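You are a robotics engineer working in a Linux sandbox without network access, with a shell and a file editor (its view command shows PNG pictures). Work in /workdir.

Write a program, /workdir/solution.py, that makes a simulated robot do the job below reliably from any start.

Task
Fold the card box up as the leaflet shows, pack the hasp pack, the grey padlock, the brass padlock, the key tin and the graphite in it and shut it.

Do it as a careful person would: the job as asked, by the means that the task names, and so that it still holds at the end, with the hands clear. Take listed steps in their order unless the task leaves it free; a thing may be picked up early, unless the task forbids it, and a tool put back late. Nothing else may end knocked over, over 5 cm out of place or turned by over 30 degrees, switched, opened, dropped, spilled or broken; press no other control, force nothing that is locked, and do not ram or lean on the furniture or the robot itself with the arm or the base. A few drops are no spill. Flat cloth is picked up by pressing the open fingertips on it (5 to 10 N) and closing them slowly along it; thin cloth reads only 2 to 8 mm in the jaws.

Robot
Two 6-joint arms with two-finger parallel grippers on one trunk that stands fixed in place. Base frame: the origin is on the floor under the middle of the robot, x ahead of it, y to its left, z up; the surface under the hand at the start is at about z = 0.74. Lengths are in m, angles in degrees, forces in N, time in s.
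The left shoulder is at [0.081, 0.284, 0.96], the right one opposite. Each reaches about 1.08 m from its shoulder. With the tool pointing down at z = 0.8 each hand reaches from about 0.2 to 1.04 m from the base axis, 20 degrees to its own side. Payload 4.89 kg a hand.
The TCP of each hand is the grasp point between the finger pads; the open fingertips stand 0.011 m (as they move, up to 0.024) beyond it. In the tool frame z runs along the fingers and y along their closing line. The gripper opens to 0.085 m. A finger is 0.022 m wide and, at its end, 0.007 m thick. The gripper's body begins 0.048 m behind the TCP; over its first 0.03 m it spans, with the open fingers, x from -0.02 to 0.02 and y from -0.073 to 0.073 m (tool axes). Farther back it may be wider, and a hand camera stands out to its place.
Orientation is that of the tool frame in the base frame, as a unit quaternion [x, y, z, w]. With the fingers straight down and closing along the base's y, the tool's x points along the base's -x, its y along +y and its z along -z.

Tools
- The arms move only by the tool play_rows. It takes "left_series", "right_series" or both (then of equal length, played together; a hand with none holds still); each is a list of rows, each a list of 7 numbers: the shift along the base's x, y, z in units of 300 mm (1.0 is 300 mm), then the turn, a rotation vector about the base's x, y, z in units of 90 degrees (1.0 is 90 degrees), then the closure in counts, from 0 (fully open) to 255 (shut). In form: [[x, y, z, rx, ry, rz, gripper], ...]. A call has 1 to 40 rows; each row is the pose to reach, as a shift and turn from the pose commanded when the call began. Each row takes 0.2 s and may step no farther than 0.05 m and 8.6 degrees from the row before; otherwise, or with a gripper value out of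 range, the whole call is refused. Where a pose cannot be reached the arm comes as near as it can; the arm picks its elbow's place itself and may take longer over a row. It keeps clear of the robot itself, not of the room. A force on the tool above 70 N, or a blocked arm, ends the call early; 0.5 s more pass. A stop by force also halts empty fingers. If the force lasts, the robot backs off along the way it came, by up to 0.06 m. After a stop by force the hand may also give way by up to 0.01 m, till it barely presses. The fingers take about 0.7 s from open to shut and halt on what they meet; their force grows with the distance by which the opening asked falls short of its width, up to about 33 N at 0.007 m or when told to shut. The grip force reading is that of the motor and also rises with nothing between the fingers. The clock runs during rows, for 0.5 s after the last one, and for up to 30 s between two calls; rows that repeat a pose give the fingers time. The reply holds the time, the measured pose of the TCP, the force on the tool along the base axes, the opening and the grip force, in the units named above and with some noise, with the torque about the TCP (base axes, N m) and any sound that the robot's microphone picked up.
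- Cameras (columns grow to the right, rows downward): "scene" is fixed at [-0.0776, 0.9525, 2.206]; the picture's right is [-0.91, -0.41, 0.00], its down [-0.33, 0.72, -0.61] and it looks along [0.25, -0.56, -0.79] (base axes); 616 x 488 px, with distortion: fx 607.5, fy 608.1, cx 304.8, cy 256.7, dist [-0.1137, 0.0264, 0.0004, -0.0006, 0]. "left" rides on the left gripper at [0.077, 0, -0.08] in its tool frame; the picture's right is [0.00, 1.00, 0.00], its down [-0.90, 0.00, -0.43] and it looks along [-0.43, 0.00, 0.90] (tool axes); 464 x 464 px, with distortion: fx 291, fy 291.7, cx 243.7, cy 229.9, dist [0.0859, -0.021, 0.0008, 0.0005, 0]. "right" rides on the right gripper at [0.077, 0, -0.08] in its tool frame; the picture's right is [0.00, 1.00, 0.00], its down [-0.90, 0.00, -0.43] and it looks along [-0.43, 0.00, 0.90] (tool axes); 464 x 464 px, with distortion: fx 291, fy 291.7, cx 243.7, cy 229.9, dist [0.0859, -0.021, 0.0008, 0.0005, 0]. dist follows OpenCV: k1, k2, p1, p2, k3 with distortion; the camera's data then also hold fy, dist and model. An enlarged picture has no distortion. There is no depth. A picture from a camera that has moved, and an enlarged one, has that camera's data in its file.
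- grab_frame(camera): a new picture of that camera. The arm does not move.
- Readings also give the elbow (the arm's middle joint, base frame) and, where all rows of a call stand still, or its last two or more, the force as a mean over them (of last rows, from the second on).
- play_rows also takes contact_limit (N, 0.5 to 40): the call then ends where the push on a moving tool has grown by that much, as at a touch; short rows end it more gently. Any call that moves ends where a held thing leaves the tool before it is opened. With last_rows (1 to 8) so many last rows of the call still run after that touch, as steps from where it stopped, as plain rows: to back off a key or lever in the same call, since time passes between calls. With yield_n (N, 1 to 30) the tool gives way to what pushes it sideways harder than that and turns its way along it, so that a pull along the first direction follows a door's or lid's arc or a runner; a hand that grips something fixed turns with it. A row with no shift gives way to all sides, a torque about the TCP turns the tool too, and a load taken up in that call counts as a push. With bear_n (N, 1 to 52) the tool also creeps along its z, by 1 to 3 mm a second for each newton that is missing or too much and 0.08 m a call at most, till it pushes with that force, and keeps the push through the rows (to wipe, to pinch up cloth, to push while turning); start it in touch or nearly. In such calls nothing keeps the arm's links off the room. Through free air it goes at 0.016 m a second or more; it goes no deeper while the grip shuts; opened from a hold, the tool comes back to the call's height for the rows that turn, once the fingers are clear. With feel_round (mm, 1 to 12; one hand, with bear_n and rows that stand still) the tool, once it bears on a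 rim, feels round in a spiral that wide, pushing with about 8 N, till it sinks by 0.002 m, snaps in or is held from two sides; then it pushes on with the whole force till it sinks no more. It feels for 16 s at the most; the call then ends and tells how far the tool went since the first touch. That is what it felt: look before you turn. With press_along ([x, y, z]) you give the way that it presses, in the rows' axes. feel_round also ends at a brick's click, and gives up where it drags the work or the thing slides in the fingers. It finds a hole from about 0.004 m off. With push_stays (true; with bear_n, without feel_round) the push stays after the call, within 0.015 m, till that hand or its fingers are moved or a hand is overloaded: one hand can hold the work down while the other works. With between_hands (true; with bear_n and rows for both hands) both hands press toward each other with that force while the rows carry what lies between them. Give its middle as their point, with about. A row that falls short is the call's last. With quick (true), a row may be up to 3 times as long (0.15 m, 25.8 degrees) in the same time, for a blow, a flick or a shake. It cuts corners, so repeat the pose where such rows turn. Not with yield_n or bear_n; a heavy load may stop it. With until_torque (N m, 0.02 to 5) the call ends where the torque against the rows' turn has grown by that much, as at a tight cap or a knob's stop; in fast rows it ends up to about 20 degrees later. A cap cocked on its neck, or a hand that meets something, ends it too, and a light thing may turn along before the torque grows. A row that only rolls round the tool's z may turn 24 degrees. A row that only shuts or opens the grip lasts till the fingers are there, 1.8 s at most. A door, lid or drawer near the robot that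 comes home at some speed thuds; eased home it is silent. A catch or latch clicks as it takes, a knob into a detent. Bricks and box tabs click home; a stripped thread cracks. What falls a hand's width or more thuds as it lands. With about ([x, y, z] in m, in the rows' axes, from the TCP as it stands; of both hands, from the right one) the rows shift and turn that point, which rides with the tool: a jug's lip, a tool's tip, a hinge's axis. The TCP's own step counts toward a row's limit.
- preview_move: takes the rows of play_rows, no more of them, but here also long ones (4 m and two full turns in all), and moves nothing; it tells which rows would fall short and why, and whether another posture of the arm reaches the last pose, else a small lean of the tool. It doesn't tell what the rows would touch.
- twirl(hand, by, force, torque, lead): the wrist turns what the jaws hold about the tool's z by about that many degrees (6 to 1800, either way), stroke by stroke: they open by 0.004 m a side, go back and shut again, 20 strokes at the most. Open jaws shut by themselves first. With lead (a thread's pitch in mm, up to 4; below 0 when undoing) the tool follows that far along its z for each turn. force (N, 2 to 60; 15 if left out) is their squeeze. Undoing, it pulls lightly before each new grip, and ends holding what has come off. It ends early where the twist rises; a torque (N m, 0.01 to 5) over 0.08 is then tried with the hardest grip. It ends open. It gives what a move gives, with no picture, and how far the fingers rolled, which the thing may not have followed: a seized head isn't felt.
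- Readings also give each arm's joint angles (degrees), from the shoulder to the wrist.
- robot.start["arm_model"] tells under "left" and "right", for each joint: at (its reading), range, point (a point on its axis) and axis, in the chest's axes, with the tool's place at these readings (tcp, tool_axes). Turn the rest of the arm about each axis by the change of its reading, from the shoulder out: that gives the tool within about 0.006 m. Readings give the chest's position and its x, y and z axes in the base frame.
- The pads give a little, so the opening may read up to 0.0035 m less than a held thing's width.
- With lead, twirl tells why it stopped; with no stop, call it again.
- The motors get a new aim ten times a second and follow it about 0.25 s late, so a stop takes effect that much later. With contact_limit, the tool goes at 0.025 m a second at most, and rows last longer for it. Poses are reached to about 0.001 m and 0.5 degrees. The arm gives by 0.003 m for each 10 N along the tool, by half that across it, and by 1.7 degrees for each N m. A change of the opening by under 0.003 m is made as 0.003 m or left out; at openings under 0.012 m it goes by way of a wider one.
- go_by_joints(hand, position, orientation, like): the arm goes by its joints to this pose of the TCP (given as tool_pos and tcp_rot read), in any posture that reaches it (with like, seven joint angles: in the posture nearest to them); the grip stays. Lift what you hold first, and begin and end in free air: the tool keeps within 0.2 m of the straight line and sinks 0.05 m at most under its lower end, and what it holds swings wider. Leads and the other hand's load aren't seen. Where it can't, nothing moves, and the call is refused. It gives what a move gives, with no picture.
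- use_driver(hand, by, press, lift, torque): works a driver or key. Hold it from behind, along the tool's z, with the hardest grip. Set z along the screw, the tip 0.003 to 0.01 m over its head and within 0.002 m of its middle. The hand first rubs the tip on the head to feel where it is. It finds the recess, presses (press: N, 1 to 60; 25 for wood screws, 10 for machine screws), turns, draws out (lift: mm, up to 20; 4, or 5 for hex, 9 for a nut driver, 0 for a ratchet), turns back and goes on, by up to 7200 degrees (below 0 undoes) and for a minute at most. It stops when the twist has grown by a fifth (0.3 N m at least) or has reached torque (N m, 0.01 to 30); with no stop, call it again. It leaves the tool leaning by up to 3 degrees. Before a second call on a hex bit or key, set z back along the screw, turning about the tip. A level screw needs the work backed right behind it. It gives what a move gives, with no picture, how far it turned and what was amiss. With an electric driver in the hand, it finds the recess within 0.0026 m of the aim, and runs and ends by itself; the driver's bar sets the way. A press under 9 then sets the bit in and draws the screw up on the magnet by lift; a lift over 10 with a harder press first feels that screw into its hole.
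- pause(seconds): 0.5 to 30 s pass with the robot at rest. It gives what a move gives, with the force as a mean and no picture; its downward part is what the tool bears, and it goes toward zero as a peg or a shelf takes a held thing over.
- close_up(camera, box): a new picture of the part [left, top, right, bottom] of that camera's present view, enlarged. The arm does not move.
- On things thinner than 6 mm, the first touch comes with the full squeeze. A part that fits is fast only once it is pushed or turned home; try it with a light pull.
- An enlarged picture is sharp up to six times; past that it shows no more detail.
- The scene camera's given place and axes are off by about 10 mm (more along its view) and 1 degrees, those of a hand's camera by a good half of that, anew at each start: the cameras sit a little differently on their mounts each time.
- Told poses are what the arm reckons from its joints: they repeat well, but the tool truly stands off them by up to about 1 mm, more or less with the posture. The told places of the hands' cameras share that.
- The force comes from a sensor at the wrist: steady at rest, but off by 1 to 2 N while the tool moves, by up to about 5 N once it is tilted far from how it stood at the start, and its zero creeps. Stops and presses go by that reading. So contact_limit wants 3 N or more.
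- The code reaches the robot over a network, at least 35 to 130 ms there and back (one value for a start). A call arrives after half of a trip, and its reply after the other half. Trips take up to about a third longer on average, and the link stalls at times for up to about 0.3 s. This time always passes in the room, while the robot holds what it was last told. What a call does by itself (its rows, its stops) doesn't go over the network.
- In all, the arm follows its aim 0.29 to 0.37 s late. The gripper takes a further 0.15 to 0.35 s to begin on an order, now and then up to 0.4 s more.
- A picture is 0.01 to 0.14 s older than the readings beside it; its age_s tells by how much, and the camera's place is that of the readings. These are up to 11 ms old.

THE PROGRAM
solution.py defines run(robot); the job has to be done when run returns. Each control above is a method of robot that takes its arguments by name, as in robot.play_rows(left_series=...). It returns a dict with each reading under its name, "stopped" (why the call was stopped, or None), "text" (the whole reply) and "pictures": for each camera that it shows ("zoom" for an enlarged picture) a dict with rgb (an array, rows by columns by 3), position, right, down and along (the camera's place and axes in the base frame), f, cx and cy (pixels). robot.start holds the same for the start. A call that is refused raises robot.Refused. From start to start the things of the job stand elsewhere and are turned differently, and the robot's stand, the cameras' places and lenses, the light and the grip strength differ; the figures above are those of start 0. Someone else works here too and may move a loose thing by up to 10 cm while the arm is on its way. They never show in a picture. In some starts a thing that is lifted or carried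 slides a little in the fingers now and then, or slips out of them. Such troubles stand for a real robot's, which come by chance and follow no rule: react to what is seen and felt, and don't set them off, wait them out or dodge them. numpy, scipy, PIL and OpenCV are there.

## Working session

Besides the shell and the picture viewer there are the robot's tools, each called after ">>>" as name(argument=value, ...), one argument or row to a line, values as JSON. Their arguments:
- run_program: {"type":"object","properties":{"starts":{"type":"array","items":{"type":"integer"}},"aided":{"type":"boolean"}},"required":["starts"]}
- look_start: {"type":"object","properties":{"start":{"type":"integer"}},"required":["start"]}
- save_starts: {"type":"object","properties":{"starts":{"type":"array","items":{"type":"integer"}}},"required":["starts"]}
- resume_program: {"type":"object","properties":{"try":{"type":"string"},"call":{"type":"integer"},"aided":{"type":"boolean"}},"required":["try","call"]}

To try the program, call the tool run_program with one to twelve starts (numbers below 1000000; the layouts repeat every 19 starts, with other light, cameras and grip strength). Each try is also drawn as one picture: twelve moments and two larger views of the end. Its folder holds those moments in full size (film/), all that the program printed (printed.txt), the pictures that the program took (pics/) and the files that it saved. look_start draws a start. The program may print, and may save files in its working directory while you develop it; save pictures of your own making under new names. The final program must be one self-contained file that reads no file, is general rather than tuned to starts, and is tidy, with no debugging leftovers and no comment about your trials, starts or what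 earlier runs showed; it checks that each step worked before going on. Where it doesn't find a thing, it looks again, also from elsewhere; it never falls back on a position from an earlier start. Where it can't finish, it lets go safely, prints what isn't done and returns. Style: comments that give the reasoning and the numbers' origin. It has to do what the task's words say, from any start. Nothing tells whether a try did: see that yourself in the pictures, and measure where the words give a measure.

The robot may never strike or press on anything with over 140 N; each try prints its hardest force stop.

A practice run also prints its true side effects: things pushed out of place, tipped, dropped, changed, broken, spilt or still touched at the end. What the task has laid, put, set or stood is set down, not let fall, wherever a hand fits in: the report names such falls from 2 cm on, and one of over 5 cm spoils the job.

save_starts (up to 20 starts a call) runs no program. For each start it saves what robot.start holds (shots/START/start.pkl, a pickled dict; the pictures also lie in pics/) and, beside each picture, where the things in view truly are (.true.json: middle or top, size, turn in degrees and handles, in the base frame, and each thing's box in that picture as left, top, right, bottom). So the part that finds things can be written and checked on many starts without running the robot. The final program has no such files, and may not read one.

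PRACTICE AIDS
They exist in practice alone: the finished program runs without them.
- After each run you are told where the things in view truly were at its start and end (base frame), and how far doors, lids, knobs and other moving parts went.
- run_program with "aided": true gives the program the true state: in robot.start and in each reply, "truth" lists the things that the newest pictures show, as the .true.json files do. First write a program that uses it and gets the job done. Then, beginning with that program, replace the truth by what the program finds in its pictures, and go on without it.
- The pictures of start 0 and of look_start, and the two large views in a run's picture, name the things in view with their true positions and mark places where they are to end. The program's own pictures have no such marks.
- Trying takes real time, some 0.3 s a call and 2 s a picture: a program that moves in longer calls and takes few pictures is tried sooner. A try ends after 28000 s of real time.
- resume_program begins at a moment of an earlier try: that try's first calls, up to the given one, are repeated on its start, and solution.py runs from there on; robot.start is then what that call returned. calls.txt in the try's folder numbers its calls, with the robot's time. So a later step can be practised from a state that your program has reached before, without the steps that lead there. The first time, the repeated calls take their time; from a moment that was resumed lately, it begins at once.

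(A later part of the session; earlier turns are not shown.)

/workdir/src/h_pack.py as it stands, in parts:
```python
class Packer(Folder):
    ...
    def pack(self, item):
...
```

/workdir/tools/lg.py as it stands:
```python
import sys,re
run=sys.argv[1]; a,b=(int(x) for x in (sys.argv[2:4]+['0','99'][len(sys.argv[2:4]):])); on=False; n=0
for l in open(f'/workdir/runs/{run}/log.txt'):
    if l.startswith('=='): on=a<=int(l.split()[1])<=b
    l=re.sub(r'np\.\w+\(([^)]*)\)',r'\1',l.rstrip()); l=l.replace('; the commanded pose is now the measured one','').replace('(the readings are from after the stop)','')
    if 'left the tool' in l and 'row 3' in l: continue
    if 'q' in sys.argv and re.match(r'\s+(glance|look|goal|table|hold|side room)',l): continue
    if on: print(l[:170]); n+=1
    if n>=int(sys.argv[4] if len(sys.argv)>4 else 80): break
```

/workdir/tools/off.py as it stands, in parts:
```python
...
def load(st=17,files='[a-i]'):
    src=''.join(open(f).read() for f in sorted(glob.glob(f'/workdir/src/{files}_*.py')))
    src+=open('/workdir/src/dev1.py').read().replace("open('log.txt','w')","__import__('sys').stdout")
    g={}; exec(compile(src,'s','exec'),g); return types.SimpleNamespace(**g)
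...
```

>>> run_program(
  starts=[14,0,9,6,5,10,11,16],
  aided=true,
)

```text
start 14: the program ran to its end; ended at 432 s after 248 calls; force stops 2, the hardest at 127 N; side effects: none; picture: runs/047_start14/film.png
truly, at the start (base frame, m): card box middle [0.425, -0.21, 0.741], turned -7.0 degrees; hasp pack middle [0.577, 0.237, 0.76], turned 83.0 degrees; card box inside top [0.425, -0.208, 0.743], turned -7.0 degrees; grey padlock middle [0.671, 0.304, 0.76], turned 83.0 degrees; brass padlock middle [0.662, 0.216, 0.759], turned 83.0 degrees; key tin middle [0.556, 0.343, 0.76], turned 83.0 degrees; graphite middle [0.508, 0.253, 0.76], turned 83.0 degrees; box leaflet middle [0.721, -0.2, 0.873], turned -87.0 degrees; card box right back ear middle [0.565, -0.114, 0.741], turned to 0.0 degrees (shut 90.0, open 0.0); card box right side middle [0.55, -0.226, 0.741], turned to 0.0 degrees (shut 90.0, open 0.0); card box right lid wing middle [0.569, -0.001, 0.741], turned to 0.0 degrees (shut 90.0, open 0.0); card box right front ear middle [0.535, -0.34, 0.741], turned to -0.0 degrees (shut 90.0, open 0.0); card box back wall middle [0.44, -0.097, 0.741], turned to -0.0 degrees (shut 90.0, open 0.0); shed set board middle [0.593, 0.273, 0.745], turned 83.0 degrees; card box lid middle [0.454, 0.011, 0.741], turned to 0.0 degrees (shut 90.0, open 0.0); card box front wall middle [0.411, -0.323, 0.741], turned to -0.0 degrees (shut 90.0, open 0.0)
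truly, at the end (base frame, m): card box middle [0.438, -0.34, 0.742], turned -6.0 degrees; hasp pack middle [0.577, 0.237, 0.76], turned 83.0 degrees; card box inside top [0.438, -0.338, 0.743], turned -6.0 degrees; grey padlock middle [0.671, 0.304, 0.76], turned 83.0 degrees; brass padlock middle [0.662, 0.216, 0.759], turned 83.0 degrees; key tin middle [0.556, 0.343, 0.76], turned 83.0 degrees; graphite middle [0.508, 0.253, 0.76], turned 83.0 degrees; card box right front ear middle [0.502, -0.43, 0.768], turned to 96.6 degrees (shut 90.0, open 0.0); card box right side middle [0.54, -0.352, 0.766], turned to 85.3 degrees (shut 90.0, open 0.0); card box lid middle [0.462, -0.119, 0.742], turned to -0.0 degrees (shut 90.0, open 0.0); card box right lid wing middle [0.578, -0.129, 0.742], turned to 0.3 degrees (shut 90.0, open 0.0); card box right back ear middle [0.557, -0.24, 0.766], turned to -8.8 degrees (shut 90.0, open 0.0); card box lid flap middle [0.474, -0.016, 0.742], turned to 0.1 degrees (shut 90.0, open 0.0); box leaflet middle [0.721, -0.2, 0.873], turned -87.0 degrees; card box front wall middle [0.425, -0.453, 0.742], turned to 0.0 degrees (shut 90.0, open 0.0); card box back wall middle [0.45, -0.227, 0.742], turned to 0.0 degrees (shut 90.0, open 0.0)
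truly, parts that move: card box right back ear turns from 90 (shut) to 0 (open) degrees: 0 at the start, -26.2 to 0 on the way, -8.8 at the end; card box right side turns from 90 (shut) to 0 (open) degrees: 0 at the start, 0 to 145.6 on the way, 85.3 at the end; card box right lid wing turns from 90 (shut) to 0 (open) degrees: 0 at the start, 0 to 0.3 on the way, 0.3 at the end; card box right front ear turns from 90 (shut) to 0 (open) degrees: -0 at the start, -26.3 to 172 on the way, 96.6 at the end; card box back wall turns from 90 (shut) to 0 (open) degrees: -0 at the start, -0.8 to 2.2 on the way, 0 at the end; card box lid turns from 90 (shut) to 0 (open) degrees: 0 at the start, 0 to 0.2 on the way, -0 at the end; card box front wall turns from 90 (shut) to 0 (open) degrees: -0 at the start, -7.8 to 0.9 on the way, 0 at the end; card box lid flap turns from 90 (shut) to 0 (open) degrees: 0 at the start, 0 to 0.1 on the way, 0.1 at the end

start 0: the program ran to its end; ended at 712 s after 363 calls; force stops 0; side effects: none; picture: runs/047_start0/film.png
truly, at the start (base frame, m): card box middle [0.438, -0.195, 0.741], turned 169.0 degrees; hasp pack middle [0.356, 0.266, 0.76], turned 28.0 degrees; card box inside top [0.438, -0.197, 0.743], turned 169.0 degrees; grey padlock middle [0.465, 0.227, 0.76], turned 28.0 degrees; brass padlock middle [0.388, 0.184, 0.759], turned 28.0 degrees; key tin middle [0.431, 0.344, 0.76], turned 28.0 degrees; graphite middle [0.33, 0.331, 0.76], turned 28.0 degrees; box leaflet middle [0.705, -0.211, 0.873], turned -95.0 degrees; card box left front ear middle [0.584, -0.106, 0.741], turned to -0.0 degrees (shut 90.0, open 0.0); card box front wall middle [0.46, -0.083, 0.741], turned to -0.0 degrees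 (shut 90.0, open 0.0); card box wall top middle [0.466, -0.056, 0.741], turned to -0.0 degrees (shut 90.0, open 0.0); card box left side middle [0.562, -0.219, 0.741], turned to 0.0 degrees (shut 90.0, open 0.0); card box inner wall middle [0.471, -0.029, 0.741], turned to -0.0 degrees (shut 90.0, open 0.0); shed set board middle [0.395, 0.273, 0.745], turned 28.0 degrees; card box left back ear middle [0.54, -0.33, 0.741], turned to 0.0 degrees (shut 90.0, open 0.0); card box back wall middle [0.417, -0.306, 0.741], turned to -0.0 degrees (shut 90.0, open 0.0)
truly, at the end (base frame, m): card box inside top [0.454, -0.084, 0.743], turned 172.0 degrees; card box wall top middle [0.466, 0.003, 0.791], turned to 90.3 degrees (shut 90.0, open 0.0); card box lid middle [0.453, -0.089, 0.787], turned to 94.7 degrees (shut 90.0, open 0.0); card box back wall middle [0.441, -0.171, 0.766], turned to 87.6 degrees (shut 90.0, open 0.0); card box front wall middle [0.467, 0.006, 0.766], turned to 89.4 degrees (shut 90.0, open 0.0); card box inner wall middle [0.466, -0.001, 0.766], turned to 88.9 degrees (shut 90.0, open 0.0); card box lid flap middle [0.465, -0.005, 0.764], turned to 85.0 degrees (shut 90.0, open 0.0); box leaflet middle [0.705, -0.211, 0.873], turned -95.0 degrees; card box left lid wing middle [0.548, -0.1, 0.768], turned to 93.1 degrees (shut 90.0, open 0.0); card box left side middle [0.555, -0.096, 0.766], turned to 89.6 degrees (shut 90.0, open 0.0); card box right lid wing middle [0.358, -0.073, 0.768], turned to 93.2 degrees (shut 90.0, open 0.0); card box right side middle [0.353, -0.068, 0.766], turned to 89.6 degrees (shut 90.0, open 0.0); shed set board middle [0.395, 0.273, 0.745], turned 28.0 degrees
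truly, parts that move: card box left front ear turns from 90 (shut) to 0 (open) degrees: -0 at the start, -26.7 to 154.6 on the way, 89.6 at the end; card box front wall turns from 90 (shut) to 0 (open) degrees: -0 at the start, -0 to 90.5 on the way, 89.4 at the end; card box wall top turns from 90 (shut) to 0 (open) degrees: -0 at the start, -0 to 95 on the way, 90.3 at the end; card box left side turns from 90 (shut) to 0 (open) degrees: 0 at the start, 0 to 145.7 on the way, 89.6 at the end; card box inner wall turns from 90 (shut) to 0 (open) degrees: -0 at the start, -0 to 121.8 on the way, 88.9 at the end; card box left back ear turns from 90 (shut) to 0 (open) degrees: 0 at the start, -26.7 to 156.8 on the way, 89.4 at the end; card box back wall turns from 90 (shut) to 0 (open) degrees: -0 at the start, -1 to 90.5 on the way, 87.6 at the end; card box left lid wing turns from 90 (shut) to 0 (open) degrees: 0 at the start, 0 to 157.8 on the way, 93.1 at the end

start 9: the program ran to its end; ended at 736 s after 370 calls; force stops 0; side effects: none; picture: runs/047_start9/film.png
truly, at the start (base frame, m): card box middle [0.504, -0.152, 0.741], turned 163.0 degrees; hasp pack middle [0.535, 0.21, 0.76], turned -117.0 degrees; card box inside top [0.503, -0.153, 0.743], turned 163.0 degrees; grey padlock middle [0.424, 0.179, 0.76], turned -117.0 degrees; brass padlock middle [0.461, 0.259, 0.759], turned -117.0 degrees; key tin middle [0.518, 0.104, 0.76], turned -117.0 degrees; graphite middle [0.594, 0.172, 0.76], turned -117.0 degrees; box leaflet middle [0.786, -0.199, 0.873], turned -89.0 degrees; card box left side middle [0.624, -0.19, 0.741], turned to 0.0 degrees (shut 90.0, open 0.0); card box left back ear middle [0.59, -0.298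, 0.741], turned to 0.0 degrees (shut 90.0, open 0.0); shed set board middle [0.507, 0.182, 0.745], turned -117.0 degrees; card box left front ear middle [0.659, -0.08, 0.741], turned to -0.0 degrees (shut 90.0, open 0.0); card box left lid wing middle [0.547, -0.402, 0.741], turned to 0.0 degrees (shut 90.0, open 0.0); card box back wall middle [0.47, -0.26, 0.741], turned to -0.0 degrees (shut 90.0, open 0.0); card box front wall middle [0.538, -0.043, 0.741], turned to -0.0 degrees (shut 90.0, open 0.0); card box lid middle [0.437, -0.364, 0.741], turned to 0.0 degrees (shut 90.0, open 0.0)
truly, at the end (base frame, m): card box inside top [0.505, -0.161, 0.743], turned 180.0 degrees; card box wall top middle [0.505, -0.073, 0.79], turned to 91.0 degrees (shut 90.0, open 0.0); card box back wall middle [0.505, -0.248, 0.766], turned to 90.0 degrees (shut 90.0, open 0.0); card box front wall middle [0.505, -0.07, 0.766], turned to 89.4 degrees (shut 90.0, open 0.0); card box inner wall middle [0.505, -0.077, 0.766], turned to 88.2 degrees (shut 90.0, open 0.0); card box lid middle [0.505, -0.164, 0.787], turned to 92.3 degrees (shut 90.0, open 0.0); card box lid flap middle [0.505, -0.08, 0.764], turned to 87.9 degrees (shut 90.0, open 0.0); card box left lid wing middle [0.601, -0.162, 0.768], turned to 94.0 degrees (shut 90.0, open 0.0); card box left side middle [0.607, -0.159, 0.766], turned to 89.4 degrees (shut 90.0, open 0.0); box leaflet middle [0.786, -0.199, 0.873], turned -89.0 degrees; card box right lid wing middle [0.409, -0.161, 0.768], turned to 94.8 degrees (shut 90.0, open 0.0); card box right side middle [0.403, -0.159, 0.766], turned to 89.4 degrees (shut 90.0, open 0.0); shed set board middle [0.507, 0.182, 0.745], turned -117.0 degrees
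truly, parts that move: card box left side turns from 90 (shut) to 0 (open) degrees: 0 at the start, 0 to 145.6 on the way, 89.4 at the end; card box left back ear turns from 90 (shut) to 0 (open) degrees: 0 at the start, -26.3 to 154.9 on the way, 89.6 at the end; card box left front ear turns from 90 (shut) to 0 (open) degrees: -0 at the start, -26.4 to 153.3 on the way, 89.6 at the end; card box left lid wing turns from 90 (shut) to 0 (open) degrees: 0 at the start, 0 to 157.5 on the way, 94 at the end; card box back wall turns from 90 (shut) to 0 (open) degrees: -0 at the start, -0.2 to 90.5 on the way, 90 at the end; card box front wall turns from 90 (shut) to 0 (open) degrees: -0 at the start, -0 to 90.5 on the way, 89.4 at the end; card box lid turns from 90 (shut) to 0 (open) degrees: 0 at the start, -4.1 to 92.3 on the way, 92.3 at the end; card box inner wall turns from 90 (shut) to 0 (open) degrees: -0 at the start, -0 to 122.9 on the way, 88.2 at the end

start 6: the program ran to its end; ended at 607 s after 341 calls; force stops 0; side effects: none; picture: runs/047_start6/film.png
truly, at the start (base frame, m): card box middle [0.466, -0.265, 0.741], turned 141.0 degrees; hasp pack middle [0.434, 0.123, 0.76], turned 29.0 degrees; card box inside top [0.464, -0.266, 0.743], turned 141.0 degrees; grey padlock middle [0.544, 0.086, 0.76], turned 29.0 degrees; brass padlock middle [0.468, 0.041, 0.759], turned 29.0 degrees; key tin middle [0.508, 0.202, 0.76], turned 29.0 degrees; graphite middle [0.407, 0.188, 0.76], turned 29.0 degrees; shed set board middle [0.473, 0.131, 0.745], turned 29.0 degrees; card box left side middle [0.564, -0.344, 0.741], turned to 0.0 degrees (shut 90.0, open 0.0); card box left front ear middle [0.636, -0.254, 0.741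], turned to -0.0 degrees (shut 90.0, open 0.0); card box left back ear middle [0.493, -0.432, 0.741], turned to 0.0 degrees (shut 90.0, open 0.0); box leaflet middle [0.801, -0.149, 0.873], turned -94.0 degrees; card box front wall middle [0.537, -0.176, 0.741], turned to -0.0 degrees (shut 90.0, open 0.0); card box wall top middle [0.554, -0.154, 0.741], turned to -0.0 degrees (shut 90.0, open 0.0); card box inner wall middle [0.572, -0.133, 0.741], turned to -0.0 degrees (shut 90.0, open 0.0); card box back wall middle [0.394, -0.353, 0.741], turned to -0.0 degrees (shut 90.0, open 0.0)
truly, at the end (base frame, m): card box middle [0.507, -0.26, 0.742], turned -179.0 degrees; hasp pack middle [0.434, 0.123, 0.76], turned 29.0 degrees; card box inside top [0.507, -0.262, 0.743], turned -179.0 degrees; grey padlock middle [0.544, 0.086, 0.76], turned 29.0 degrees; brass padlock middle [0.468, 0.041, 0.759], turned 29.0 degrees; graphite middle [0.407, 0.188, 0.76], turned 29.0 degrees; card box inner wall middle [0.506, -0.121, 0.775], turned to 92.9 degrees (shut 90.0, open 0.0); card box left front ear middle [0.58, -0.169, 0.767], turned to 80.8 degrees (shut 90.0, open 0.0); card box right front ear middle [0.427, -0.171, 0.772], turned to 81.9 degrees (shut 90.0, open 0.0); card box left side middle [0.61, -0.259, 0.766], turned to 87.2 degrees (shut 90.0, open 0.0); card box left lid wing middle [0.625, -0.484, 0.742], turned to 0.0 degrees (shut 90.0, open 0.0); card box front wall middle [0.506, -0.146, 0.746], turned to 9.8 degrees (shut 90.0, open 0.0); card box left back ear middle [0.617, -0.371, 0.766], turned to -13.1 degrees (shut 90.0, open 0.0); card box lid middle [0.509, -0.482, 0.741], turned to 0.1 degrees (shut 90.0, open 0.0); card box lid flap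 middle [0.51, -0.586, 0.742], turned to 0.0 degrees (shut 90.0, open 0.0); card box right side middle [0.4, -0.261, 0.766], turned to 76.8 degrees (shut 90.0, open 0.0)
truly, parts that move: card box left side turns from 90 (shut) to 0 (open) degrees: 0 at the start, 0 to 146.4 on the way, 87.2 at the end; card box left front ear turns from 90 (shut) to 0 (open) degrees: -0 at the start, -27.9 to 154.1 on the way, 80.8 at the end; card box left back ear turns from 90 (shut) to 0 (open) degrees: 0 at the start, -27.9 to 0 on the way, -13.1 at the end; card box front wall turns from 90 (shut) to 0 (open) degrees: -0 at the start, -0 to 62.3 on the way, 9.8 at the end; card box wall top turns from 90 (shut) to 0 (open) degrees: -0 at the start, -0 to 11.9 on the way, 0.7 at the end; card box inner wall turns from 90 (shut) to 0 (open) degrees: -0 at the start, -0 to 155 on the way, 92.9 at the end; card box back wall turns from 90 (shut) to 0 (open) degrees: -0 at the start, -0.5 to 0.1 on the way, -0.1 at the end; card box lid turns from 90 (shut) to 0 (open) degrees: -0 at the start, -0.1 to 0.2 on the way, 0.1 at the end

start 5: the program ran to its end; ended at 730 s after 364 calls; force stops 0; side effects: none; picture: runs/047_start5/film.png
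truly, at the start (base frame, m): card box middle [0.56, -0.276, 0.741], turned 150.0 degrees; hasp pack middle [0.587, 0.206, 0.76], turned -99.0 degrees; card box inside top [0.559, -0.278, 0.743], turned 150.0 degrees; grey padlock middle [0.491, 0.142, 0.76], turned -99.0 degrees; brass padlock middle [0.502, 0.23, 0.759], turned -99.0 degrees; key tin middle [0.604, 0.1, 0.76], turned -99.0 degrees; graphite middle [0.655, 0.188, 0.76], turned -99.0 degrees; shed set board middle [0.57, 0.171, 0.745], turned -99.0 degrees; card box left side middle [0.669, -0.339, 0.741], turned to 0.0 degrees (shut 90.0, open 0.0); card box left front ear middle [0.727, -0.24, 0.741], turned to -0.0 degrees (shut 90.0, open 0.0); card box front wall middle [0.617, -0.178, 0.741], turned to -0.0 degrees (shut 90.0, open 0.0); card box wall top middle [0.631, -0.154, 0.741], turned to -0.0 degrees (shut 90.0, open 0.0); box leaflet middle [0.912, -0.3, 0.873], turned -76.0 degrees; card box inner wall middle [0.645, -0.13, 0.741], turned to -0.0 degrees (shut 90.0, open 0.0); card box left back ear middle [0.612, -0.437, 0.741], turned to 0.0 degrees (shut 90.0, open 0.0); card box back wall middle [0.503, -0.375, 0.741], turned to -0.0 degrees (shut 90.0, open 0.0)
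truly, at the end (base frame, m): card box inside top [0.565, -0.142, 0.743], turned -180.0 degrees; card box wall top middle [0.565, -0.054, 0.79], turned to 91.3 degrees (shut 90.0, open 0.0); card box back wall middle [0.566, -0.231, 0.766], turned to 87.6 degrees (shut 90.0, open 0.0); card box lid middle [0.565, -0.147, 0.787], turned to 94.7 degrees (shut 90.0, open 0.0); card box front wall middle [0.565, -0.051, 0.766], turned to 89.4 degrees (shut 90.0, open 0.0); card box inner wall middle [0.565, -0.058, 0.766], turned to 87.9 degrees (shut 90.0, open 0.0); card box lid flap middle [0.565, -0.063, 0.764], turned to 85.0 degrees (shut 90.0, open 0.0); card box left lid wing middle [0.661, -0.145, 0.768], turned to 93.0 degrees (shut 90.0, open 0.0); card box left side middle [0.667, -0.14, 0.766], turned to 89.6 degrees (shut 90.0, open 0.0); card box right lid wing middle [0.469, -0.145, 0.768], turned to 93.2 degrees (shut 90.0, open 0.0); card box right side middle [0.464, -0.141, 0.766], turned to 89.6 degrees (shut 90.0, open 0.0); shed set board middle [0.57, 0.171, 0.745], turned -99.0 degrees; box leaflet middle [0.912, -0.3, 0.873], turned -76.0 degrees
truly, parts that move: card box left side turns from 90 (shut) to 0 (open) degrees: 0 at the start, 0 to 145.4 on the way, 89.6 at the end; card box left front ear turns from 90 (shut) to 0 (open) degrees: -0 at the start, -25.8 to 153.8 on the way, 89.6 at the end; card box front wall turns from 90 (shut) to 0 (open) degrees: -0 at the start, -0 to 90.5 on the way, 89.4 at the end; card box wall top turns from 90 (shut) to 0 (open) degrees: -0 at the start, -0 to 95 on the way, 91.3 at the end; card box inner wall turns from 90 (shut) to 0 (open) degrees: -0 at the start, -0 to 121.6 on the way, 87.9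 at the end; card box left back ear turns from 90 (shut) to 0 (open) degrees: 0 at the start, -25.7 to 156.6 on the way, 89.4 at the end; card box back wall turns from 90 (shut) to 0 (open) degrees: -0 at the start, -0.5 to 90.5 on the way, 87.6 at the end; card box right side turns from 90 (shut) to 0 (open) degrees: 0 at the start, 0 to 145.4 on the way, 89.6 at the end

start 10: the program ran to its end; ended at 799 s after 393 calls; force stops 0; side effects: none; picture: runs/047_start10/film.png
truly, at the start (base frame, m): card box middle [0.431, -0.202, 0.741], turned 174.0 degrees; hasp pack middle [0.469, 0.172, 0.76], turned -157.0 degrees; card box inside top [0.431, -0.204, 0.743], turned 174.0 degrees; brass padlock middle [0.444, 0.256, 0.759], turned -157.0 degrees; key tin middle [0.386, 0.102, 0.76], turned -157.0 degrees; graphite middle [0.488, 0.104, 0.76], turned -157.0 degrees; box leaflet middle [0.763, -0.225, 0.873], turned -103.0 degrees; card box left side middle [0.557, -0.215, 0.741], turned to 0.0 degrees (shut 90.0, open 0.0); card box left back ear middle [0.545, -0.328, 0.741], turned to 0.0 degrees (shut 90.0, open 0.0); card box left front ear middle [0.569, -0.101, 0.741], turned to -0.0 degrees (shut 90.0, open 0.0); card box back wall middle [0.42, -0.315, 0.741], turned to -0.0 degrees (shut 90.0, open 0.0); card box front wall middle [0.443, -0.089, 0.741], turned to -0.0 degrees (shut 90.0, open 0.0); card box wall top middle [0.446, -0.061, 0.741], turned to -0.0 degrees (shut 90.0, open 0.0); card box inner wall middle [0.449, -0.034, 0.741], turned to -0.0 degrees (shut 90.0, open 0.0); card box left lid wing middle [0.524, -0.438, 0.741], turned to 0.0 degrees (shut 90.0, open 0.0); card box right side middle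 [0.306, -0.189, 0.741], turned to 0.0 degrees (shut 90.0, open 0.0)
truly, at the end (base frame, m): card box inside top [0.495, -0.143, 0.743], turned 171.0 degrees; card box wall top middle [0.508, -0.056, 0.79], turned to 91.3 degrees (shut 90.0, open 0.0); card box lid middle [0.494, -0.148, 0.787], turned to 94.6 degrees (shut 90.0, open 0.0); card box back wall middle [0.482, -0.23, 0.766], turned to 87.6 degrees (shut 90.0, open 0.0); card box front wall middle [0.508, -0.053, 0.766], turned to 89.4 degrees (shut 90.0, open 0.0); card box inner wall middle [0.507, -0.06, 0.766], turned to 87.8 degrees (shut 90.0, open 0.0); card box lid flap middle [0.507, -0.064, 0.764], turned to 85.1 degrees (shut 90.0, open 0.0); card box left lid wing middle [0.587, -0.159, 0.768], turned to 99.9 degrees (shut 90.0, open 0.0); card box left side middle [0.596, -0.156, 0.766], turned to 89.6 degrees (shut 90.0, open 0.0); box leaflet middle [0.763, -0.225, 0.873], turned -103.0 degrees; card box right lid wing middle [0.4, -0.131, 0.768], turned to 93.0 degrees (shut 90.0, open 0.0); card box right side middle [0.395, -0.126, 0.766], turned to 89.6 degrees (shut 90.0, open 0.0); shed set board middle [0.429, 0.168, 0.745], turned -157.0 degrees
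truly, parts that move: card box left side turns from 90 (shut) to 0 (open) degrees: 0 at the start, 0 to 146.6 on the way, 89.6 at the end; card box left back ear turns from 90 (shut) to 0 (open) degrees: 0 at the start, -27.9 to 155.7 on the way, 89.4 at the end; card box left front ear turns from 90 (shut) to 0 (open) degrees: -0 at the start, -27.9 to 153.4 on the way, 89.6 at the end; card box back wall turns from 90 (shut) to 0 (open) degrees: -0 at the start, -0.2 to 90.5 on the way, 87.6 at the end; card box front wall turns from 90 (shut) to 0 (open) degrees: -0 at the start, -0 to 90.5 on the way, 89.4 at the end; card box wall top turns from 90 (shut) to 0 (open) degrees: -0 at the start, -0 to 95 on the way, 91.3 at the end; card box inner wall turns from 90 (shut) to 0 (open) degrees: -0 at the start, -0 to 122.4 on the way, 87.8 at the end; card box left lid wing turns from 90 (shut) to 0 (open) degrees: 0 at the start, 0 to 168.4 on the way, 99.9 at the end

start 11: the program ran to its end; ended at 706 s after 355 calls; force stops 0; side effects: none; picture: runs/047_start11/film.png
truly, at the start (base frame, m): card box middle [0.44, -0.231, 0.741], turned 150.0 degrees; hasp pack middle [0.299, 0.197, 0.76], turned 7.0 degrees; card box inside top [0.439, -0.232, 0.743], turned 150.0 degrees; grey padlock middle [0.387, 0.121, 0.76], turned 7.0 degrees; brass padlock middle [0.299, 0.109, 0.759], turned 7.0 degrees; key tin middle [0.397, 0.242, 0.76], turned 7.0 degrees; graphite middle [0.298, 0.267, 0.76], turned 7.0 degrees; box leaflet middle [0.753, -0.13, 0.873], turned -82.0 degrees; card box left front ear middle [0.606, -0.194, 0.741], turned to -0.0 degrees (shut 90.0, open 0.0); card box front wall middle [0.496, -0.132, 0.741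], turned to -0.0 degrees (shut 90.0, open 0.0); card box wall top middle [0.51, -0.108, 0.741], turned to -0.0 degrees (shut 90.0, open 0.0); card box inner wall middle [0.524, -0.084, 0.741], turned to -0.0 degrees (shut 90.0, open 0.0); card box left side middle [0.55, -0.294, 0.741], turned to 0.0 degrees (shut 90.0, open 0.0); card box right front ear middle [0.388, -0.069, 0.741], turned to -0.0 degrees (shut 90.0, open 0.0); card box left back ear middle [0.493, -0.392, 0.741], turned to 0.0 degrees (shut 90.0, open 0.0); card box back wall middle [0.384, -0.33, 0.741], turned to -0.0 degrees (shut 90.0, open 0.0)
truly, at the end (base frame, m): card box inside top [0.504, -0.161, 0.743], turned -180.0 degrees; card box wall top middle [0.504, -0.073, 0.79], turned to 90.7 degrees (shut 90.0, open 0.0); card box back wall middle [0.504, -0.248, 0.766], turned to 90.0 degrees (shut 90.0, open 0.0); card box front wall middle [0.504, -0.07, 0.766], turned to 89.4 degrees (shut 90.0, open 0.0); card box inner wall middle [0.504, -0.077, 0.766], turned to 88.4 degrees (shut 90.0, open 0.0); card box lid middle [0.504, -0.164, 0.787], turned to 92.3 degrees (shut 90.0, open 0.0); card box lid flap middle [0.504, -0.08, 0.764], turned to 87.9 degrees (shut 90.0, open 0.0); box leaflet middle [0.753, -0.13, 0.873], turned -82.0 degrees; card box left lid wing middle [0.6, -0.161, 0.768], turned to 94.2 degrees (shut 90.0, open 0.0); card box left side middle [0.606, -0.159, 0.766], turned to 89.4 degrees (shut 90.0, open 0.0); card box right lid wing middle [0.409, -0.162, 0.768], turned to 94.4 degrees (shut 90.0, open 0.0); card box right side middle [0.402, -0.159, 0.766], turned to 89.4 degrees (shut 90.0, open 0.0); shed set board middle [0.338, 0.19, 0.745], turned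 7.0 degrees
truly, parts that move: card box left front ear turns from 90 (shut) to 0 (open) degrees: -0 at the start, -26.5 to 154.4 on the way, 89.6 at the end; card box front wall turns from 90 (shut) to 0 (open) degrees: -0 at the start, -0 to 90.5 on the way, 89.4 at the end; card box wall top turns from 90 (shut) to 0 (open) degrees: -0 at the start, -0 to 95 on the way, 90.7 at the end; card box inner wall turns from 90 (shut) to 0 (open) degrees: -0 at the start, -0 to 123.2 on the way, 88.4 at the end; card box left side turns from 90 (shut) to 0 (open) degrees: 0 at the start, 0 to 145.6 on the way, 89.4 at the end; card box right front ear turns from 90 (shut) to 0 (open) degrees: -0 at the start, -27.9 to 153.8 on the way, 89.6 at the end; card box left back ear turns from 90 (shut) to 0 (open) degrees: 0 at the start, -26.5 to 156.5 on the way, 89.6 at the end; card box back wall turns from 90 (shut) to 0 (open) degrees: -0 at the start, -0.3 to 90.5 on the way, 90 at the end

start 16: the program ran to its end; ended at 615 s after 305 calls; force stops 0; side effects: none; picture: runs/047_start16/film.png
truly, at the start (base frame, m): card box middle [0.388, -0.232, 0.741], turned 175.0 degrees; hasp pack middle [0.597, 0.198, 0.76], turned -81.0 degrees; card box inside top [0.388, -0.234, 0.743], turned 175.0 degrees; grey padlock middle [0.525, 0.108, 0.76], turned -81.0 degrees; brass padlock middle [0.509, 0.194, 0.759], turned -81.0 degrees; key tin middle [0.646, 0.102, 0.76], turned -81.0 degrees; graphite middle [0.667, 0.202, 0.76], turned -81.0 degrees; box leaflet middle [0.742, -0.242, 0.873], turned -94.0 degrees; card box left side middle [0.514, -0.243, 0.741], turned to 0.0 degrees (shut 90.0, open 0.0); card box left back ear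 middle [0.504, -0.356, 0.741], turned to 0.0 degrees (shut 90.0, open 0.0); card box left front ear middle [0.524, -0.129, 0.741], turned to -0.0 degrees (shut 90.0, open 0.0); shed set board middle [0.591, 0.159, 0.745], turned -81.0 degrees; card box left lid wing middle [0.484, -0.467, 0.741], turned to 0.0 degrees (shut 90.0, open 0.0); card box back wall middle [0.378, -0.346, 0.741], turned to -0.0 degrees (shut 90.0, open 0.0); card box front wall middle [0.398, -0.119, 0.741], turned to -0.0 degrees (shut 90.0, open 0.0); card box wall top middle [0.401, -0.091, 0.741], turned to -0.0 degrees (shut 90.0, open 0.0)
truly, at the end (base frame, m): card box middle [0.51, -0.16, 0.741], turned 168.0 degrees; hasp pack middle [0.627, 0.205, 0.76], turned -81.0 degrees; card box inside top [0.51, -0.162, 0.743], turned 168.0 degrees; grey padlock middle [0.525, 0.107, 0.76], turned -81.0 degrees; brass padlock middle [0.509, 0.194, 0.759], turned -81.0 degrees; key tin middle [0.646, 0.102, 0.76], turned -81.0 degrees; graphite middle [0.667, 0.202, 0.76], turned -81.0 degrees; card box lid flap middle [0.458, -0.407, 0.899], turned to 64.2 degrees (shut 90.0, open 0.0); card box left lid wing middle [0.566, -0.358, 0.843], turned to 95.5 degrees (shut 90.0, open 0.0); card box lid middle [0.471, -0.348, 0.826], turned to -0.1 degrees (shut 90.0, open 0.0); shed set board middle [0.591, 0.159, 0.745], turned -81.0 degrees; card box right lid wing middle [0.379, -0.319, 0.843], turned to 93.4 degrees (shut 90.0, open 0.0); card box left back ear middle [0.565, -0.261, 0.766], turned to 85.3 degrees (shut 90.0, open 0.0); card box back wall middle [0.488, -0.266, 0.757], turned to 39.4 degrees (shut 90.0, open 0.0); box leaflet middle [0.742, -0.242, 0.873], turned -94.0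 degrees; card box wall top middle [0.528, -0.076, 0.79], turned to 91.5 degrees (shut 90.0, open 0.0)
truly, parts that move: card box left side turns from 90 (shut) to 0 (open) degrees: 0 at the start, 0 to 146.5 on the way, 89.3 at the end; card box left back ear turns from 90 (shut) to 0 (open) degrees: 0 at the start, -27.9 to 155.2 on the way, 85.3 at the end; card box left front ear turns from 90 (shut) to 0 (open) degrees: -0 at the start, -27.9 to 152.9 on the way, 89.6 at the end; card box left lid wing turns from 90 (shut) to 0 (open) degrees: 0 at the start, 0 to 159.9 on the way, 95.5 at the end; card box back wall turns from 90 (shut) to 0 (open) degrees: -0 at the start, -0.2 to 90.5 on the way, 39.4 at the end; card box front wall turns from 90 (shut) to 0 (open) degrees: -0 at the start, -0 to 90.5 on the way, 89.4 at the end; card box wall top turns from 90 (shut) to 0 (open) degrees: -0 at the start, -0 to 95 on the way, 91.5 at the end; card box lid turns from 90 (shut) to 0 (open) degrees: 0 at the start, -4 to 0.2 on the way, -0.1 at the end
```

```bash
cd /workdir
python3 tools/lg.py 047_start14 0 3 90
```

```text
== 0 find the blank #0 0s real 0
   survey 1207 1.0 8 [ 1.5 -5.   3.5 -0.3  0.5  0.3] [ 2.8  3.4 -6.7  0.   0.  -0.6]
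   [22s #16] true at [ 0.7 -0.9] 0.1
== 1 fold the sides up #16 22s real 24
   side room {'far': 27.047534125331346, 'near': 17.4005736144033}
   glance -5311.0 [ -1501.  -5583. -12126.]
   hold [-7.5 -0.5 44.5] [-37.1 -49.9   5. ]
   table -0.5 [-0.9 -0.2  3.3]
   push 17.6 41.5 slid -0.9 [17.1  0.3  0.4]
   [42s #27] pried FL [-7.   0.2 44.7] FR [ 6.2  2.6 10. ]
   [60s #30] peak FL [-7.1  0.1 45. ] FR [11.1  0.2  5.6]
   look [(224, 0.92)] {'far side': 87}
   [71s #36] true at [ 0.6 -0.9] 0.1 rs=86 rfe=-12 rbe=-12
   goal [ 450. -360.  740.] -86 move [  25.8 -149.2    0. ] cost 822 30
   glance -8743.0 [ -1298. -10109. -23760.]
   look [(243, 1.0)] {}
   [88s #46] true at [ 1.  -0.7] 0.3
   glance -9972.0 [ -2734.  -8861. -12133.]
   hold [ 0.2 -4.7 25.2] [37.3 50.   5.3]
   table -1.0 [-0.7 -0.2  1.3]
   push 11.7 41.5 slid -1.1 [-11.9   1.    3. ]
   push 15.1 39.0 slid -2.5 [-15.3  -3.1   3.8]
   [107s #58] pried FL [-7.7 -3.7  9.9] FR [-0.4 -5.2 42.9]
   [124s #61] peak FL [-0.6 -0.1  0.4] FR [-0.6 -5.1 43.1]
   look [(258, 0.99)] {'near side': 39}
   [134s #67] true at [ 0.9 -1.2] -0.1
   glance -9136.0 [ -1505.  -9283. -18639.]
   look [(234, 1.0)] {}
   [150s #77] true at [ 1.  -0.5] 0.2
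   glance -10081.0 [ -1639.  -6934. -11450.]
   hold [ 0.5 -0.7 12.8] [37.  50.5  5.5]
Starting the step again: the card is not held down
   !! room -43
   look [(200, 0.84), (200, 0.84)] {'near side': 35}
   [172s #91] true at [ 0.7 -0.8] -0.2 rs=81
   glance -11391.0 [ -1326.  -7677. -11619.]
   hold [-1.1 -3.2 43.9] [37.7 49.6  4.6]
   [199s #100] peak FL [-11.   -1.1   7.4] FR [-0.5 -2.2 43.5]
   look [(172, 0.75), (172, 0.75)] {'near side': 91}
   [210s #106] true at [-0.8 -0.7] -0.4 ls=93
== 2 fold the front ears in #106 210s real 283
   glance -3610.0 [ -1502. -10994. -19850.]
   hold [-3.4 -1.7 43.4] [  0.4 -60.    5.6]
   [226s #114] ear mid FL [-4.1 -1.  43.7] FR [0.9 0.6 0.3]
   [231s #117] ear peak FL [-3.6 -1.3 43.4] FR [-2.5  4.5  3.5]
   STOP stopped in row 10 (right hand): the force on the tool passed its limit at 120 N 
Starting the step again: stopped in row 10 (right hand): the force on the tool passed its limit at 120 N 
   look [(86, 0.36), (144, 0.59)] {'far front ear': 95, 'near front ear': -25}
   look [(117, 0.43), (145, 0.57)] {'far front ear': 95, 'near front ear': 26}
   look [(53, 0.23), (100, 0.47)] {'far front ear': 95, 'near front ear': 44}
   look [(166, 0.67), (182, 0.7)] {'far front ear': 92, 'near front ear': -25}
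   [261s #135] true at [ 4.1 -0.8] 0.8 rbe=-9 rs=69 rfe=97 ls=86
   glance -8343.0 [  2790.  -3362. -10317.]
   look [(151, 0.64), (151, 0.64)] {}
   [270s #141] true at [ 4.2 -0.6] 1.0
   glance -8195.0 [  2661.  -3737. -10708.]
   look [(153, 0.65), (153, 0.65)] {}
   [278s #147] true at [ 4.3 -0.6] 1.0
   look [(153, 0.66), (152, 0.65)] {}
   [293s #155] true at [ 4.1 -0.6] 0.9
   glance -5683.0 [  -739.  -7218. -18430.]
   look [(172, 0.72), (172, 0.72)] {}
   [307s #165] true at [ 1.3 -0.6] 0.3 ls=90
   glance -3121.0 [ -1612. -10486. -24793.]
   STOP stopped in row 5 (right hand): the force on the tool passed its limit at 127 N 
Starting the step again: stopped in row 5 (right hand): the force on the tool passed its limit at 127 N 
   look [(114, 0.52), (127, 0.57)] {'far front ear': 95, 'near front ear': 32}
   look [(136, 0.48), (152, 0.55)] {'far front ear': 92, 'near front ear': -1}
   look [(104, 0.51), (112, 0.55)] {'far front ear': 95, 'near front ear': 50}
   look [(176, 0.74), (176, 0.74)] {'far front ear': 98, 'near front ear': 50}
   [336s #185] true at [ 1.  -0.8] 0.1 ls=80
   glance -7415.0 [  1878.  -6514. -12657.]
   look [(131, 0.59), (131, 0.59)] {}
   look [(160, 0.58), (160, 0.58)] {}
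   look [(110, 0.53), (110, 0.53)] {}
   look [(175, 0.74), (175, 0.74)] {}
   [353s #200] true at [ 1.  -1.1] 0.1
   glance -7416.0 [  1693.  -6594. -12819.]
   look [(136, 0.6), (136, 0.6)] {}
   [361s #206] true at [ 0.5 -0.9] 0.1
   look [(162, 0.72), (162, 0.72)] {}
   [376s #214] true at [ 1.3 -1.1] -0.1 rs=86
   glance -3090.0 [ -1720.  -9731. -23103.]
   hold [-1.8  4.4 35.3] [ -1.1 -57.9   3.2]
   [390s #223] ear mid FL [-1.9  6.6 43.7] FR [ 0.4 -0.4  0.3]
   [395s #226] ear peak FL [-2.1  5.1 43.7] FR [-1.   0.   0.7]
   look [(209, 0.91)] {'far front ear': 98, 'near front ear': -13}
   [405s #231] true at [-0.2 -0.6] -0.0
   glance -3552.0 [ -2136. -11958. -24187.]
   hold [-3.4 -2.1 39.5] [  1.5 -59.2   5.3]
```

```bash
cd /workdir; python3 tools/lg.py 047_start6 1 3 100 | grep -v glance; echo ======; python3 tools/lg.py 047_start16 9 10 50
```

```text
== 1 fold the sides up #16 20s real 23
   side room {'far': 93.10191967643433, 'near': 59.740051299461356}
   hold [-8.7 -1.2 45. ] [-36.4  50.    5.5]
   table -0.2 [-1.9  0.2  4.2]
   push 14.5 41.5 slid -0.4 [14.6 -0.5  0.9]
   [41s #27] pried FL [-8.6 -1.1 44.6] FR [ 6.8 -2.5 10.7]
   [58s #30] peak FL [-8.8 -1.  45. ] FR [11.1 -0.7  5.7]
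   look [(133, 0.87)] {'far side': 87}
   [68s #36] true at [-0.2 -0.3] -0.2 lbe=-13 lfe=-13 ls=87
   goal [ 500. -260.  740.] 90 move [34.2  4.8  0. ] cost 2306 15
   look [(229, 0.97)] {}
   [84s #46] true at [-0.1  0.4] -0.2
   hold [-0.3  1.8 44.2] [ 37.3 -50.8   5.3]
   table -0.3 [-1.5  0.5  4.1]
   push 13.9 41.5 slid -0.8 [-14.1   0.5   4.2]
   push 16.9 40.3 slid -1.3 [-17.1   1.8   4.8]
   [103s #58] pried FL [-7.8  4.5 11.3] FR [-0.5 -0.5 43.3]
   [120s #61] peak FL [-12.6   0.4   5.7] FR [ 3.4  0.6 45. ]
   look [(197, 0.9)] {'near side': 87}
   [129s #67] true at [-0.1  0.3] -0.3
== 2 fold the front ears in #67 129s real 194
   hold [-2.1 -1.1 45.3] [  0.9 -60.4   5.8]
   [145s #75] ear mid FL [0.3 1.3 0.1] FR [-1.9 -1.8 46.1]
   [149s #78] ear peak FL [0.1 0.8 0. ] FR [-1.9 -1.6 46.1]
   [157s #81] ear mid FL [-1.1  0.4  0. ] FR [-1.8  0.4 45.9]
   [161s #84] ear peak FL [-0.4  1.  -0.5] FR [-1.5  0.7 45.7]
   look [(232, 1.0)] {'far front ear': 83, 'near front ear': 83}
   [171s #90] true at [-0.1  0.7] -0.0 lfe=81 rfe=82
== 3 lock the front wall #90 171s real 255
   hold [-3.2 -6.1 43.7] [  0.6 -60.1   3.9]
   table -0.6 [-0.4  0.2  3. ]
   push 24.4 40.5 slid -2.3 [-1.7 24.7  6.6]
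   [190s #101] pried FL [-0.6  4.8  7.7] FR [-3.3 -7.3 43. ]
   [206s #105] rolled FL [ 0.9 -0.6  3.5] FR [-3.2 -5.6 43.4]
   [218s #112] press 40 clicks 0 [57.8 84.2 43.4] FL [0.5 0.7 2. ] FR [-14.7  -2.1  39.3]
   [223s #115] press 46 clicks 0 [58.1 83.7 42.9] FL [ 0.6 -0.8  2.2] FR [-14.2  -3.7  44.9]
   [228s #118] press 52 clicks 0 [59.1 83.8 42.8] FL [ 0.8 -0.1  2.5] FR [-14.5  -2.4  52.6]
   look [(171, 0.73), (171, 0.73)] {'front wall': 6}
   [238s #124] true at [ 1.4 -5.5] -0.4 iw=93 fw=26
   look [(211, 0.81), (212, 0.81)] {'inner wall': 106}
   [241s #127] true at [0.9 0.8] -0.2
   look [(208, 0.81), (208, 0.81)] {}
   [256s #137] true at [1.2 0.4] -0.1
   look [(211, 0.82), (211, 0.82)] {}
   [264s #143] true at [0.9 0.6] -0.1
   look [(214, 0.85), (214, 0.85)] {}
   [272s #149] true at [0.8 0.5] -0.1
   hold [-3.2 -5.7 43.9] [  0.  -60.    4.3]
   [297s #157] rolled FL [-0.1 -1.2  1.9] FR [-2.8 -4.5 44. ]
   [310s #164] press 40 clicks 0 [58.5 84.2 41.6] FL [-0.2  0.2 -0.1] FR [-12.4   0.3  39. ]
   [314s #167] press 46 clicks 0 [59.4 84.2 41.3] FL [ 0.8  0.1 -0. ] FR [-10.8  -0.6  46.7]
   [319s #170] press 52 clicks 0 [60.3 84.3 41.5] FL [ 0.9 -0.1 -0. ] FR [-11.9  -0.9  51.9]
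   look [(152, 0.62), (152, 0.62)] {'front wall': 8}
   [328s #176] true at [ 0.9 -9. ] 0.0 fw=10
   look [(218, 0.87)] {'inner wall': 102}
   [332s #179] true at [ 0.9 -0.9] 0.0
   look [(214, 0.88)] {}
   [347s #189] true at [ 1.  -0.8] -0.2
   look [(220, 0.91)] {}
   [355s #195] true at [ 0.9 -0.5] -0.2
   look [(219, 0.9)] {}
   [363s #201] true at [ 0.8 -0.8] -0.2
   hold [-2.7 -7.  43.6] [  0.7 -60.1   3.9]
   [387s #209] rolled FL [-0.  -0.4  3. ] FR [-3.  -5.6 43.5]
   [400s #216] press 40 clicks 0 [58.7 84.7 43.4] FL [0.1 0.3 0. ] FR [-12.9   0.8  39.3]
   [405s #219] press 46 clicks 0 [59.3 84.7 43.2] FL [ 0.3  0.2 -0.1] FR [-14.    0.9  45. ]
   [410s #222] press 52 clicks 0 [59.7 84.6 43.1] FL [ 0.3 -0.   0.1] FR [-12.4   0.5  52. ]
   look [(151, 0.59), (147, 0.59)] {'front wall': 7}
   look [(180, 0.63), (180, 0.63)] {'front wall': 8}
   [422s #231] true at [ 0.9 -9.6] -0.2 rs=80
   look [(223, 0.88)] {'inner wall': 101}
   [425s #234] true at [ 0.7 -0.9] -0.1
   look [(208, 0.84), (208, 0.84)] {}
   [440s #244] true at [ 0.8 -1.2] -0.2
   look [(220, 0.87)] {}
   [448s #250] true at [ 0.8 -1.3] -0.2
   look [(218, 0.86)] {}
   [456s #256] true at [ 0.6 -1.1] -0.1
   hold [-2.7 -6.8 43.2] [  0.6 -60.4   4.2]
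   [480s #264] rolled FL [ 0.1 -1.   2.2] FR [-3.1 -5.5 42.9]
   !! room 6
   [493s #271] press 40 clicks 0 [59.6 84.7 42.4] FL [0.3 0.2 0. ] FR [-11.   -1.6  38.2]
   [497s #274] press 46 clicks 0 [60.6 84.7 42.3] FL [ 0.3  0.7 -0.2] FR [-7.7 -0.6 45.5]
   [502s #277] press 52 clicks 0 [60.9 84.7 42.2] FL [ 0.2  0.5 -0.1] FR [-9.3 -0.4 50.9]
   look [(147, 0.58), (147, 0.58)] {'front wall': 6}
   look [(179, 0.63), (179, 0.63)] {'front wall': 9}
======
== 9 pack the hasp pack #251 528s real 776
   #254 spot hasp pack (array([ 11.3, 367.7,  11. ]), 1.33) err -1.3 -0.0 0 tilt 0
   #255 spot hasp pack (array([ 11.3, 367.7,  11. ]), 1.34) err -1.3 -0.0 0 tilt 0
   #255 spot grey padlock (array([-55.6, 257.7,  11. ]), 0.97) err -1.9 -0.1 -2 tilt 0
   #255 spot brass padlock (array([-86.9, 339. ,  11. ]), 0.76) err -1.5 -0.4 1 tilt 0
   #255 spot key tin (array([ 79.3, 281.8,  11. ]), 0.99) err 0.7 -0.3 0 tilt 0
   #255 spot graphite (array([ 79.4, 383.9,  11. ]), 1.17) err 0.7 -0.3 -1 tilt 0
   #257 spot hasp pack (array([ 41.1, 377. ,  11. ]), 1.16) err 2.8 0.4 2 tilt 0
   #259 spot hasp pack (array([ 40.3, 375.8,  11. ]), 1.3) err 3.6 -0.8 1 tilt 0
   STOP stopped in row 9 (left hand): the force on the tool changed by as much as was asked; the commanded pose now lies on the row's line, as far along as the tool got
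Starting the step again: stopped in row 9 (left hand): the force on the tool changed by as much as was asked; the commanded pose now lies on the row's line, as far along 
   #265 spot hasp pack (array([ 39.7, 378.7,  11. ]), 1.36) err 0.7 -0.3 0 tilt 0
   #267 spot hasp pack (array([ 40.7, 373.8,  11. ]), 1.28) err 5.6 -1.1 0 tilt 0
   STOP stopped in row 8 (left hand): the force on the tool changed by as much as was asked; the commanded pose now lies on the row's line, as far along as the tool got
Starting the step again: stopped in row 8 (left hand): the force on the tool changed by as much as was asked; the commanded pose now lies on the row's line, as far along 
   #273 spot hasp pack (array([ 39.7, 378.7,  11. ]), 1.39) err 0.7 -0.3 1 tilt 0
   #275 spot hasp pack (array([ 38.7, 378.5,  11. ]), 1.28) err 0.5 -1.3 1 tilt 0
   STOP stopped in row 8 (left hand): the force on the tool changed by as much as was asked; the commanded pose now lies on the row's line, as far along as the tool got
Starting the step again: stopped in row 8 (left hand): the force on the tool changed by as much as was asked; the commanded pose now lies on the row's line, as far along 
   #281 spot hasp pack (array([ 39.7, 378.7,  11. ]), 1.36) err 0.7 -0.3 1 tilt 0
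   #283 spot hasp pack (array([ 40.7, 373.8,  11. ]), 1.29) err 5.6 -1.1 0 tilt 0
   STOP stopped in row 8 (left hand): the force on the tool changed by as much as was asked; the commanded pose now lies on the row's line, as far along as the tool got
Starting the step again: stopped in row 8 (left hand): the force on the tool changed by as much as was asked; the commanded pose now lies on the row's line, as far along 
   #289 spot hasp pack (array([ 39.7, 378.7,  11. ]), 1.39) err 0.7 -0.3 0 tilt 0
   #291 spot hasp pack (array([ 38.7, 378.5,  11. ]), 1.27) err 0.5 -1.3 0 tilt 0
   STOP stopped in row 8 (left hand): the force on the tool changed by as much as was asked; the commanded pose now lies on the row's line, as far along as the tool got
Starting the step again: stopped in row 8 (left hand): the force on the tool changed by as much as was asked; the commanded pose now lies on the row's line, as far along 
   #297 spot hasp pack (array([ 39.7, 378.7,  11. ]), 1.37) err 0.7 -0.3 0 tilt 0
   #299 spot hasp pack (array([ 38.7, 378.5,  11. ]), 1.28) err 0.5 -1.3 0 tilt 0
   STOP stopped in row 8 (left hand): the force on the tool changed by as much as was asked; the commanded pose now lies on the row's line, as far along as the tool got
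Starting the step again: stopped in row 8 (left hand): the force on the tool changed by as much as was asked; the commanded pose now lies on the row's line, as far along 
   #305 spot hasp pack (array([ 39.7, 378.7,  11. ]), 1.38) err 0.7 -0.3 0 tilt 0
FAILED Traceback (most recent call last):
  File "solution.py", line 1680, in run
    step()
    ~~~~^^
  File "solution.py", line 1584, in <lambda>
    *[(f"pack the {item.name}", lambda item=item: self.pack(item)) for item in ITEMS],
                                                  ~~~~~~~~~^^^^^^
  File "solution.py", line 1504, in pack
    self.repeat(act, done, 6)
    ~~~~~~~~~~~^^^^^^^^^^^^^^
  File "solution.py", line 988, in repeat
    raise Trouble(f"it did not work in {tries} attempts")
<run_path>.Trouble: it did not work in 6 attempts
```

```bash
cd /workdir; grep -h DONE runs/047_*/log.txt; python3 - <<'E'
import pickle
for r,a,b in (('047_start14',104,140),('047_start16',254,266),('047_start6',100,128)):
    k=pickle.load(open(f'runs/{r}/kept.pkl','rb')); print(r,[(n,k[n][0][0]) for n in k if a<n<b])
E
python3 tools/ov.py 047_start14 105 106 raw; cp v/o.png v/o1.png; python3 tools/ov.py 047_start16 259 raw; cp v/o.png v/o2.png; python3 tools/ov.py 047_start14 108 109 raw; cp v/o.png v/o3.png;  python3 tools/ov.py 047_start6 123 raw;  python3 -c "
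import cv2,numpy as np
r=lambda n:cv2.imread(f'v/{n}.png')
cv2.imwrite('v/o.png',np.vstack([np.hstack([r('o1'),r('o2')]),np.hstack([r('o3'),r('o')])]))"
```

```text
DONE 711.8 1039
DONE 798.9 1177
DONE 706.2 998
DONE 729.8 1055
DONE 735.8 1000
047_start14 [(105, 'r'), (106, 'l'), (108, 'l'), (109, 'r'), (125, 'r'), (126, 'l'), (128, 'r'), (129, 'l'), (131, 'r'), (132, 'l'), (134, 'r'), (135, 'l'), (137, 'l'), (138, 'r')]
047_start16 [(255, 'l'), (257, 'l'), (259, 'l'), (265, 'l')]
047_start6 [(123, 'l'), (124, 'r'), (126, 'l'), (127, 'r')]
```

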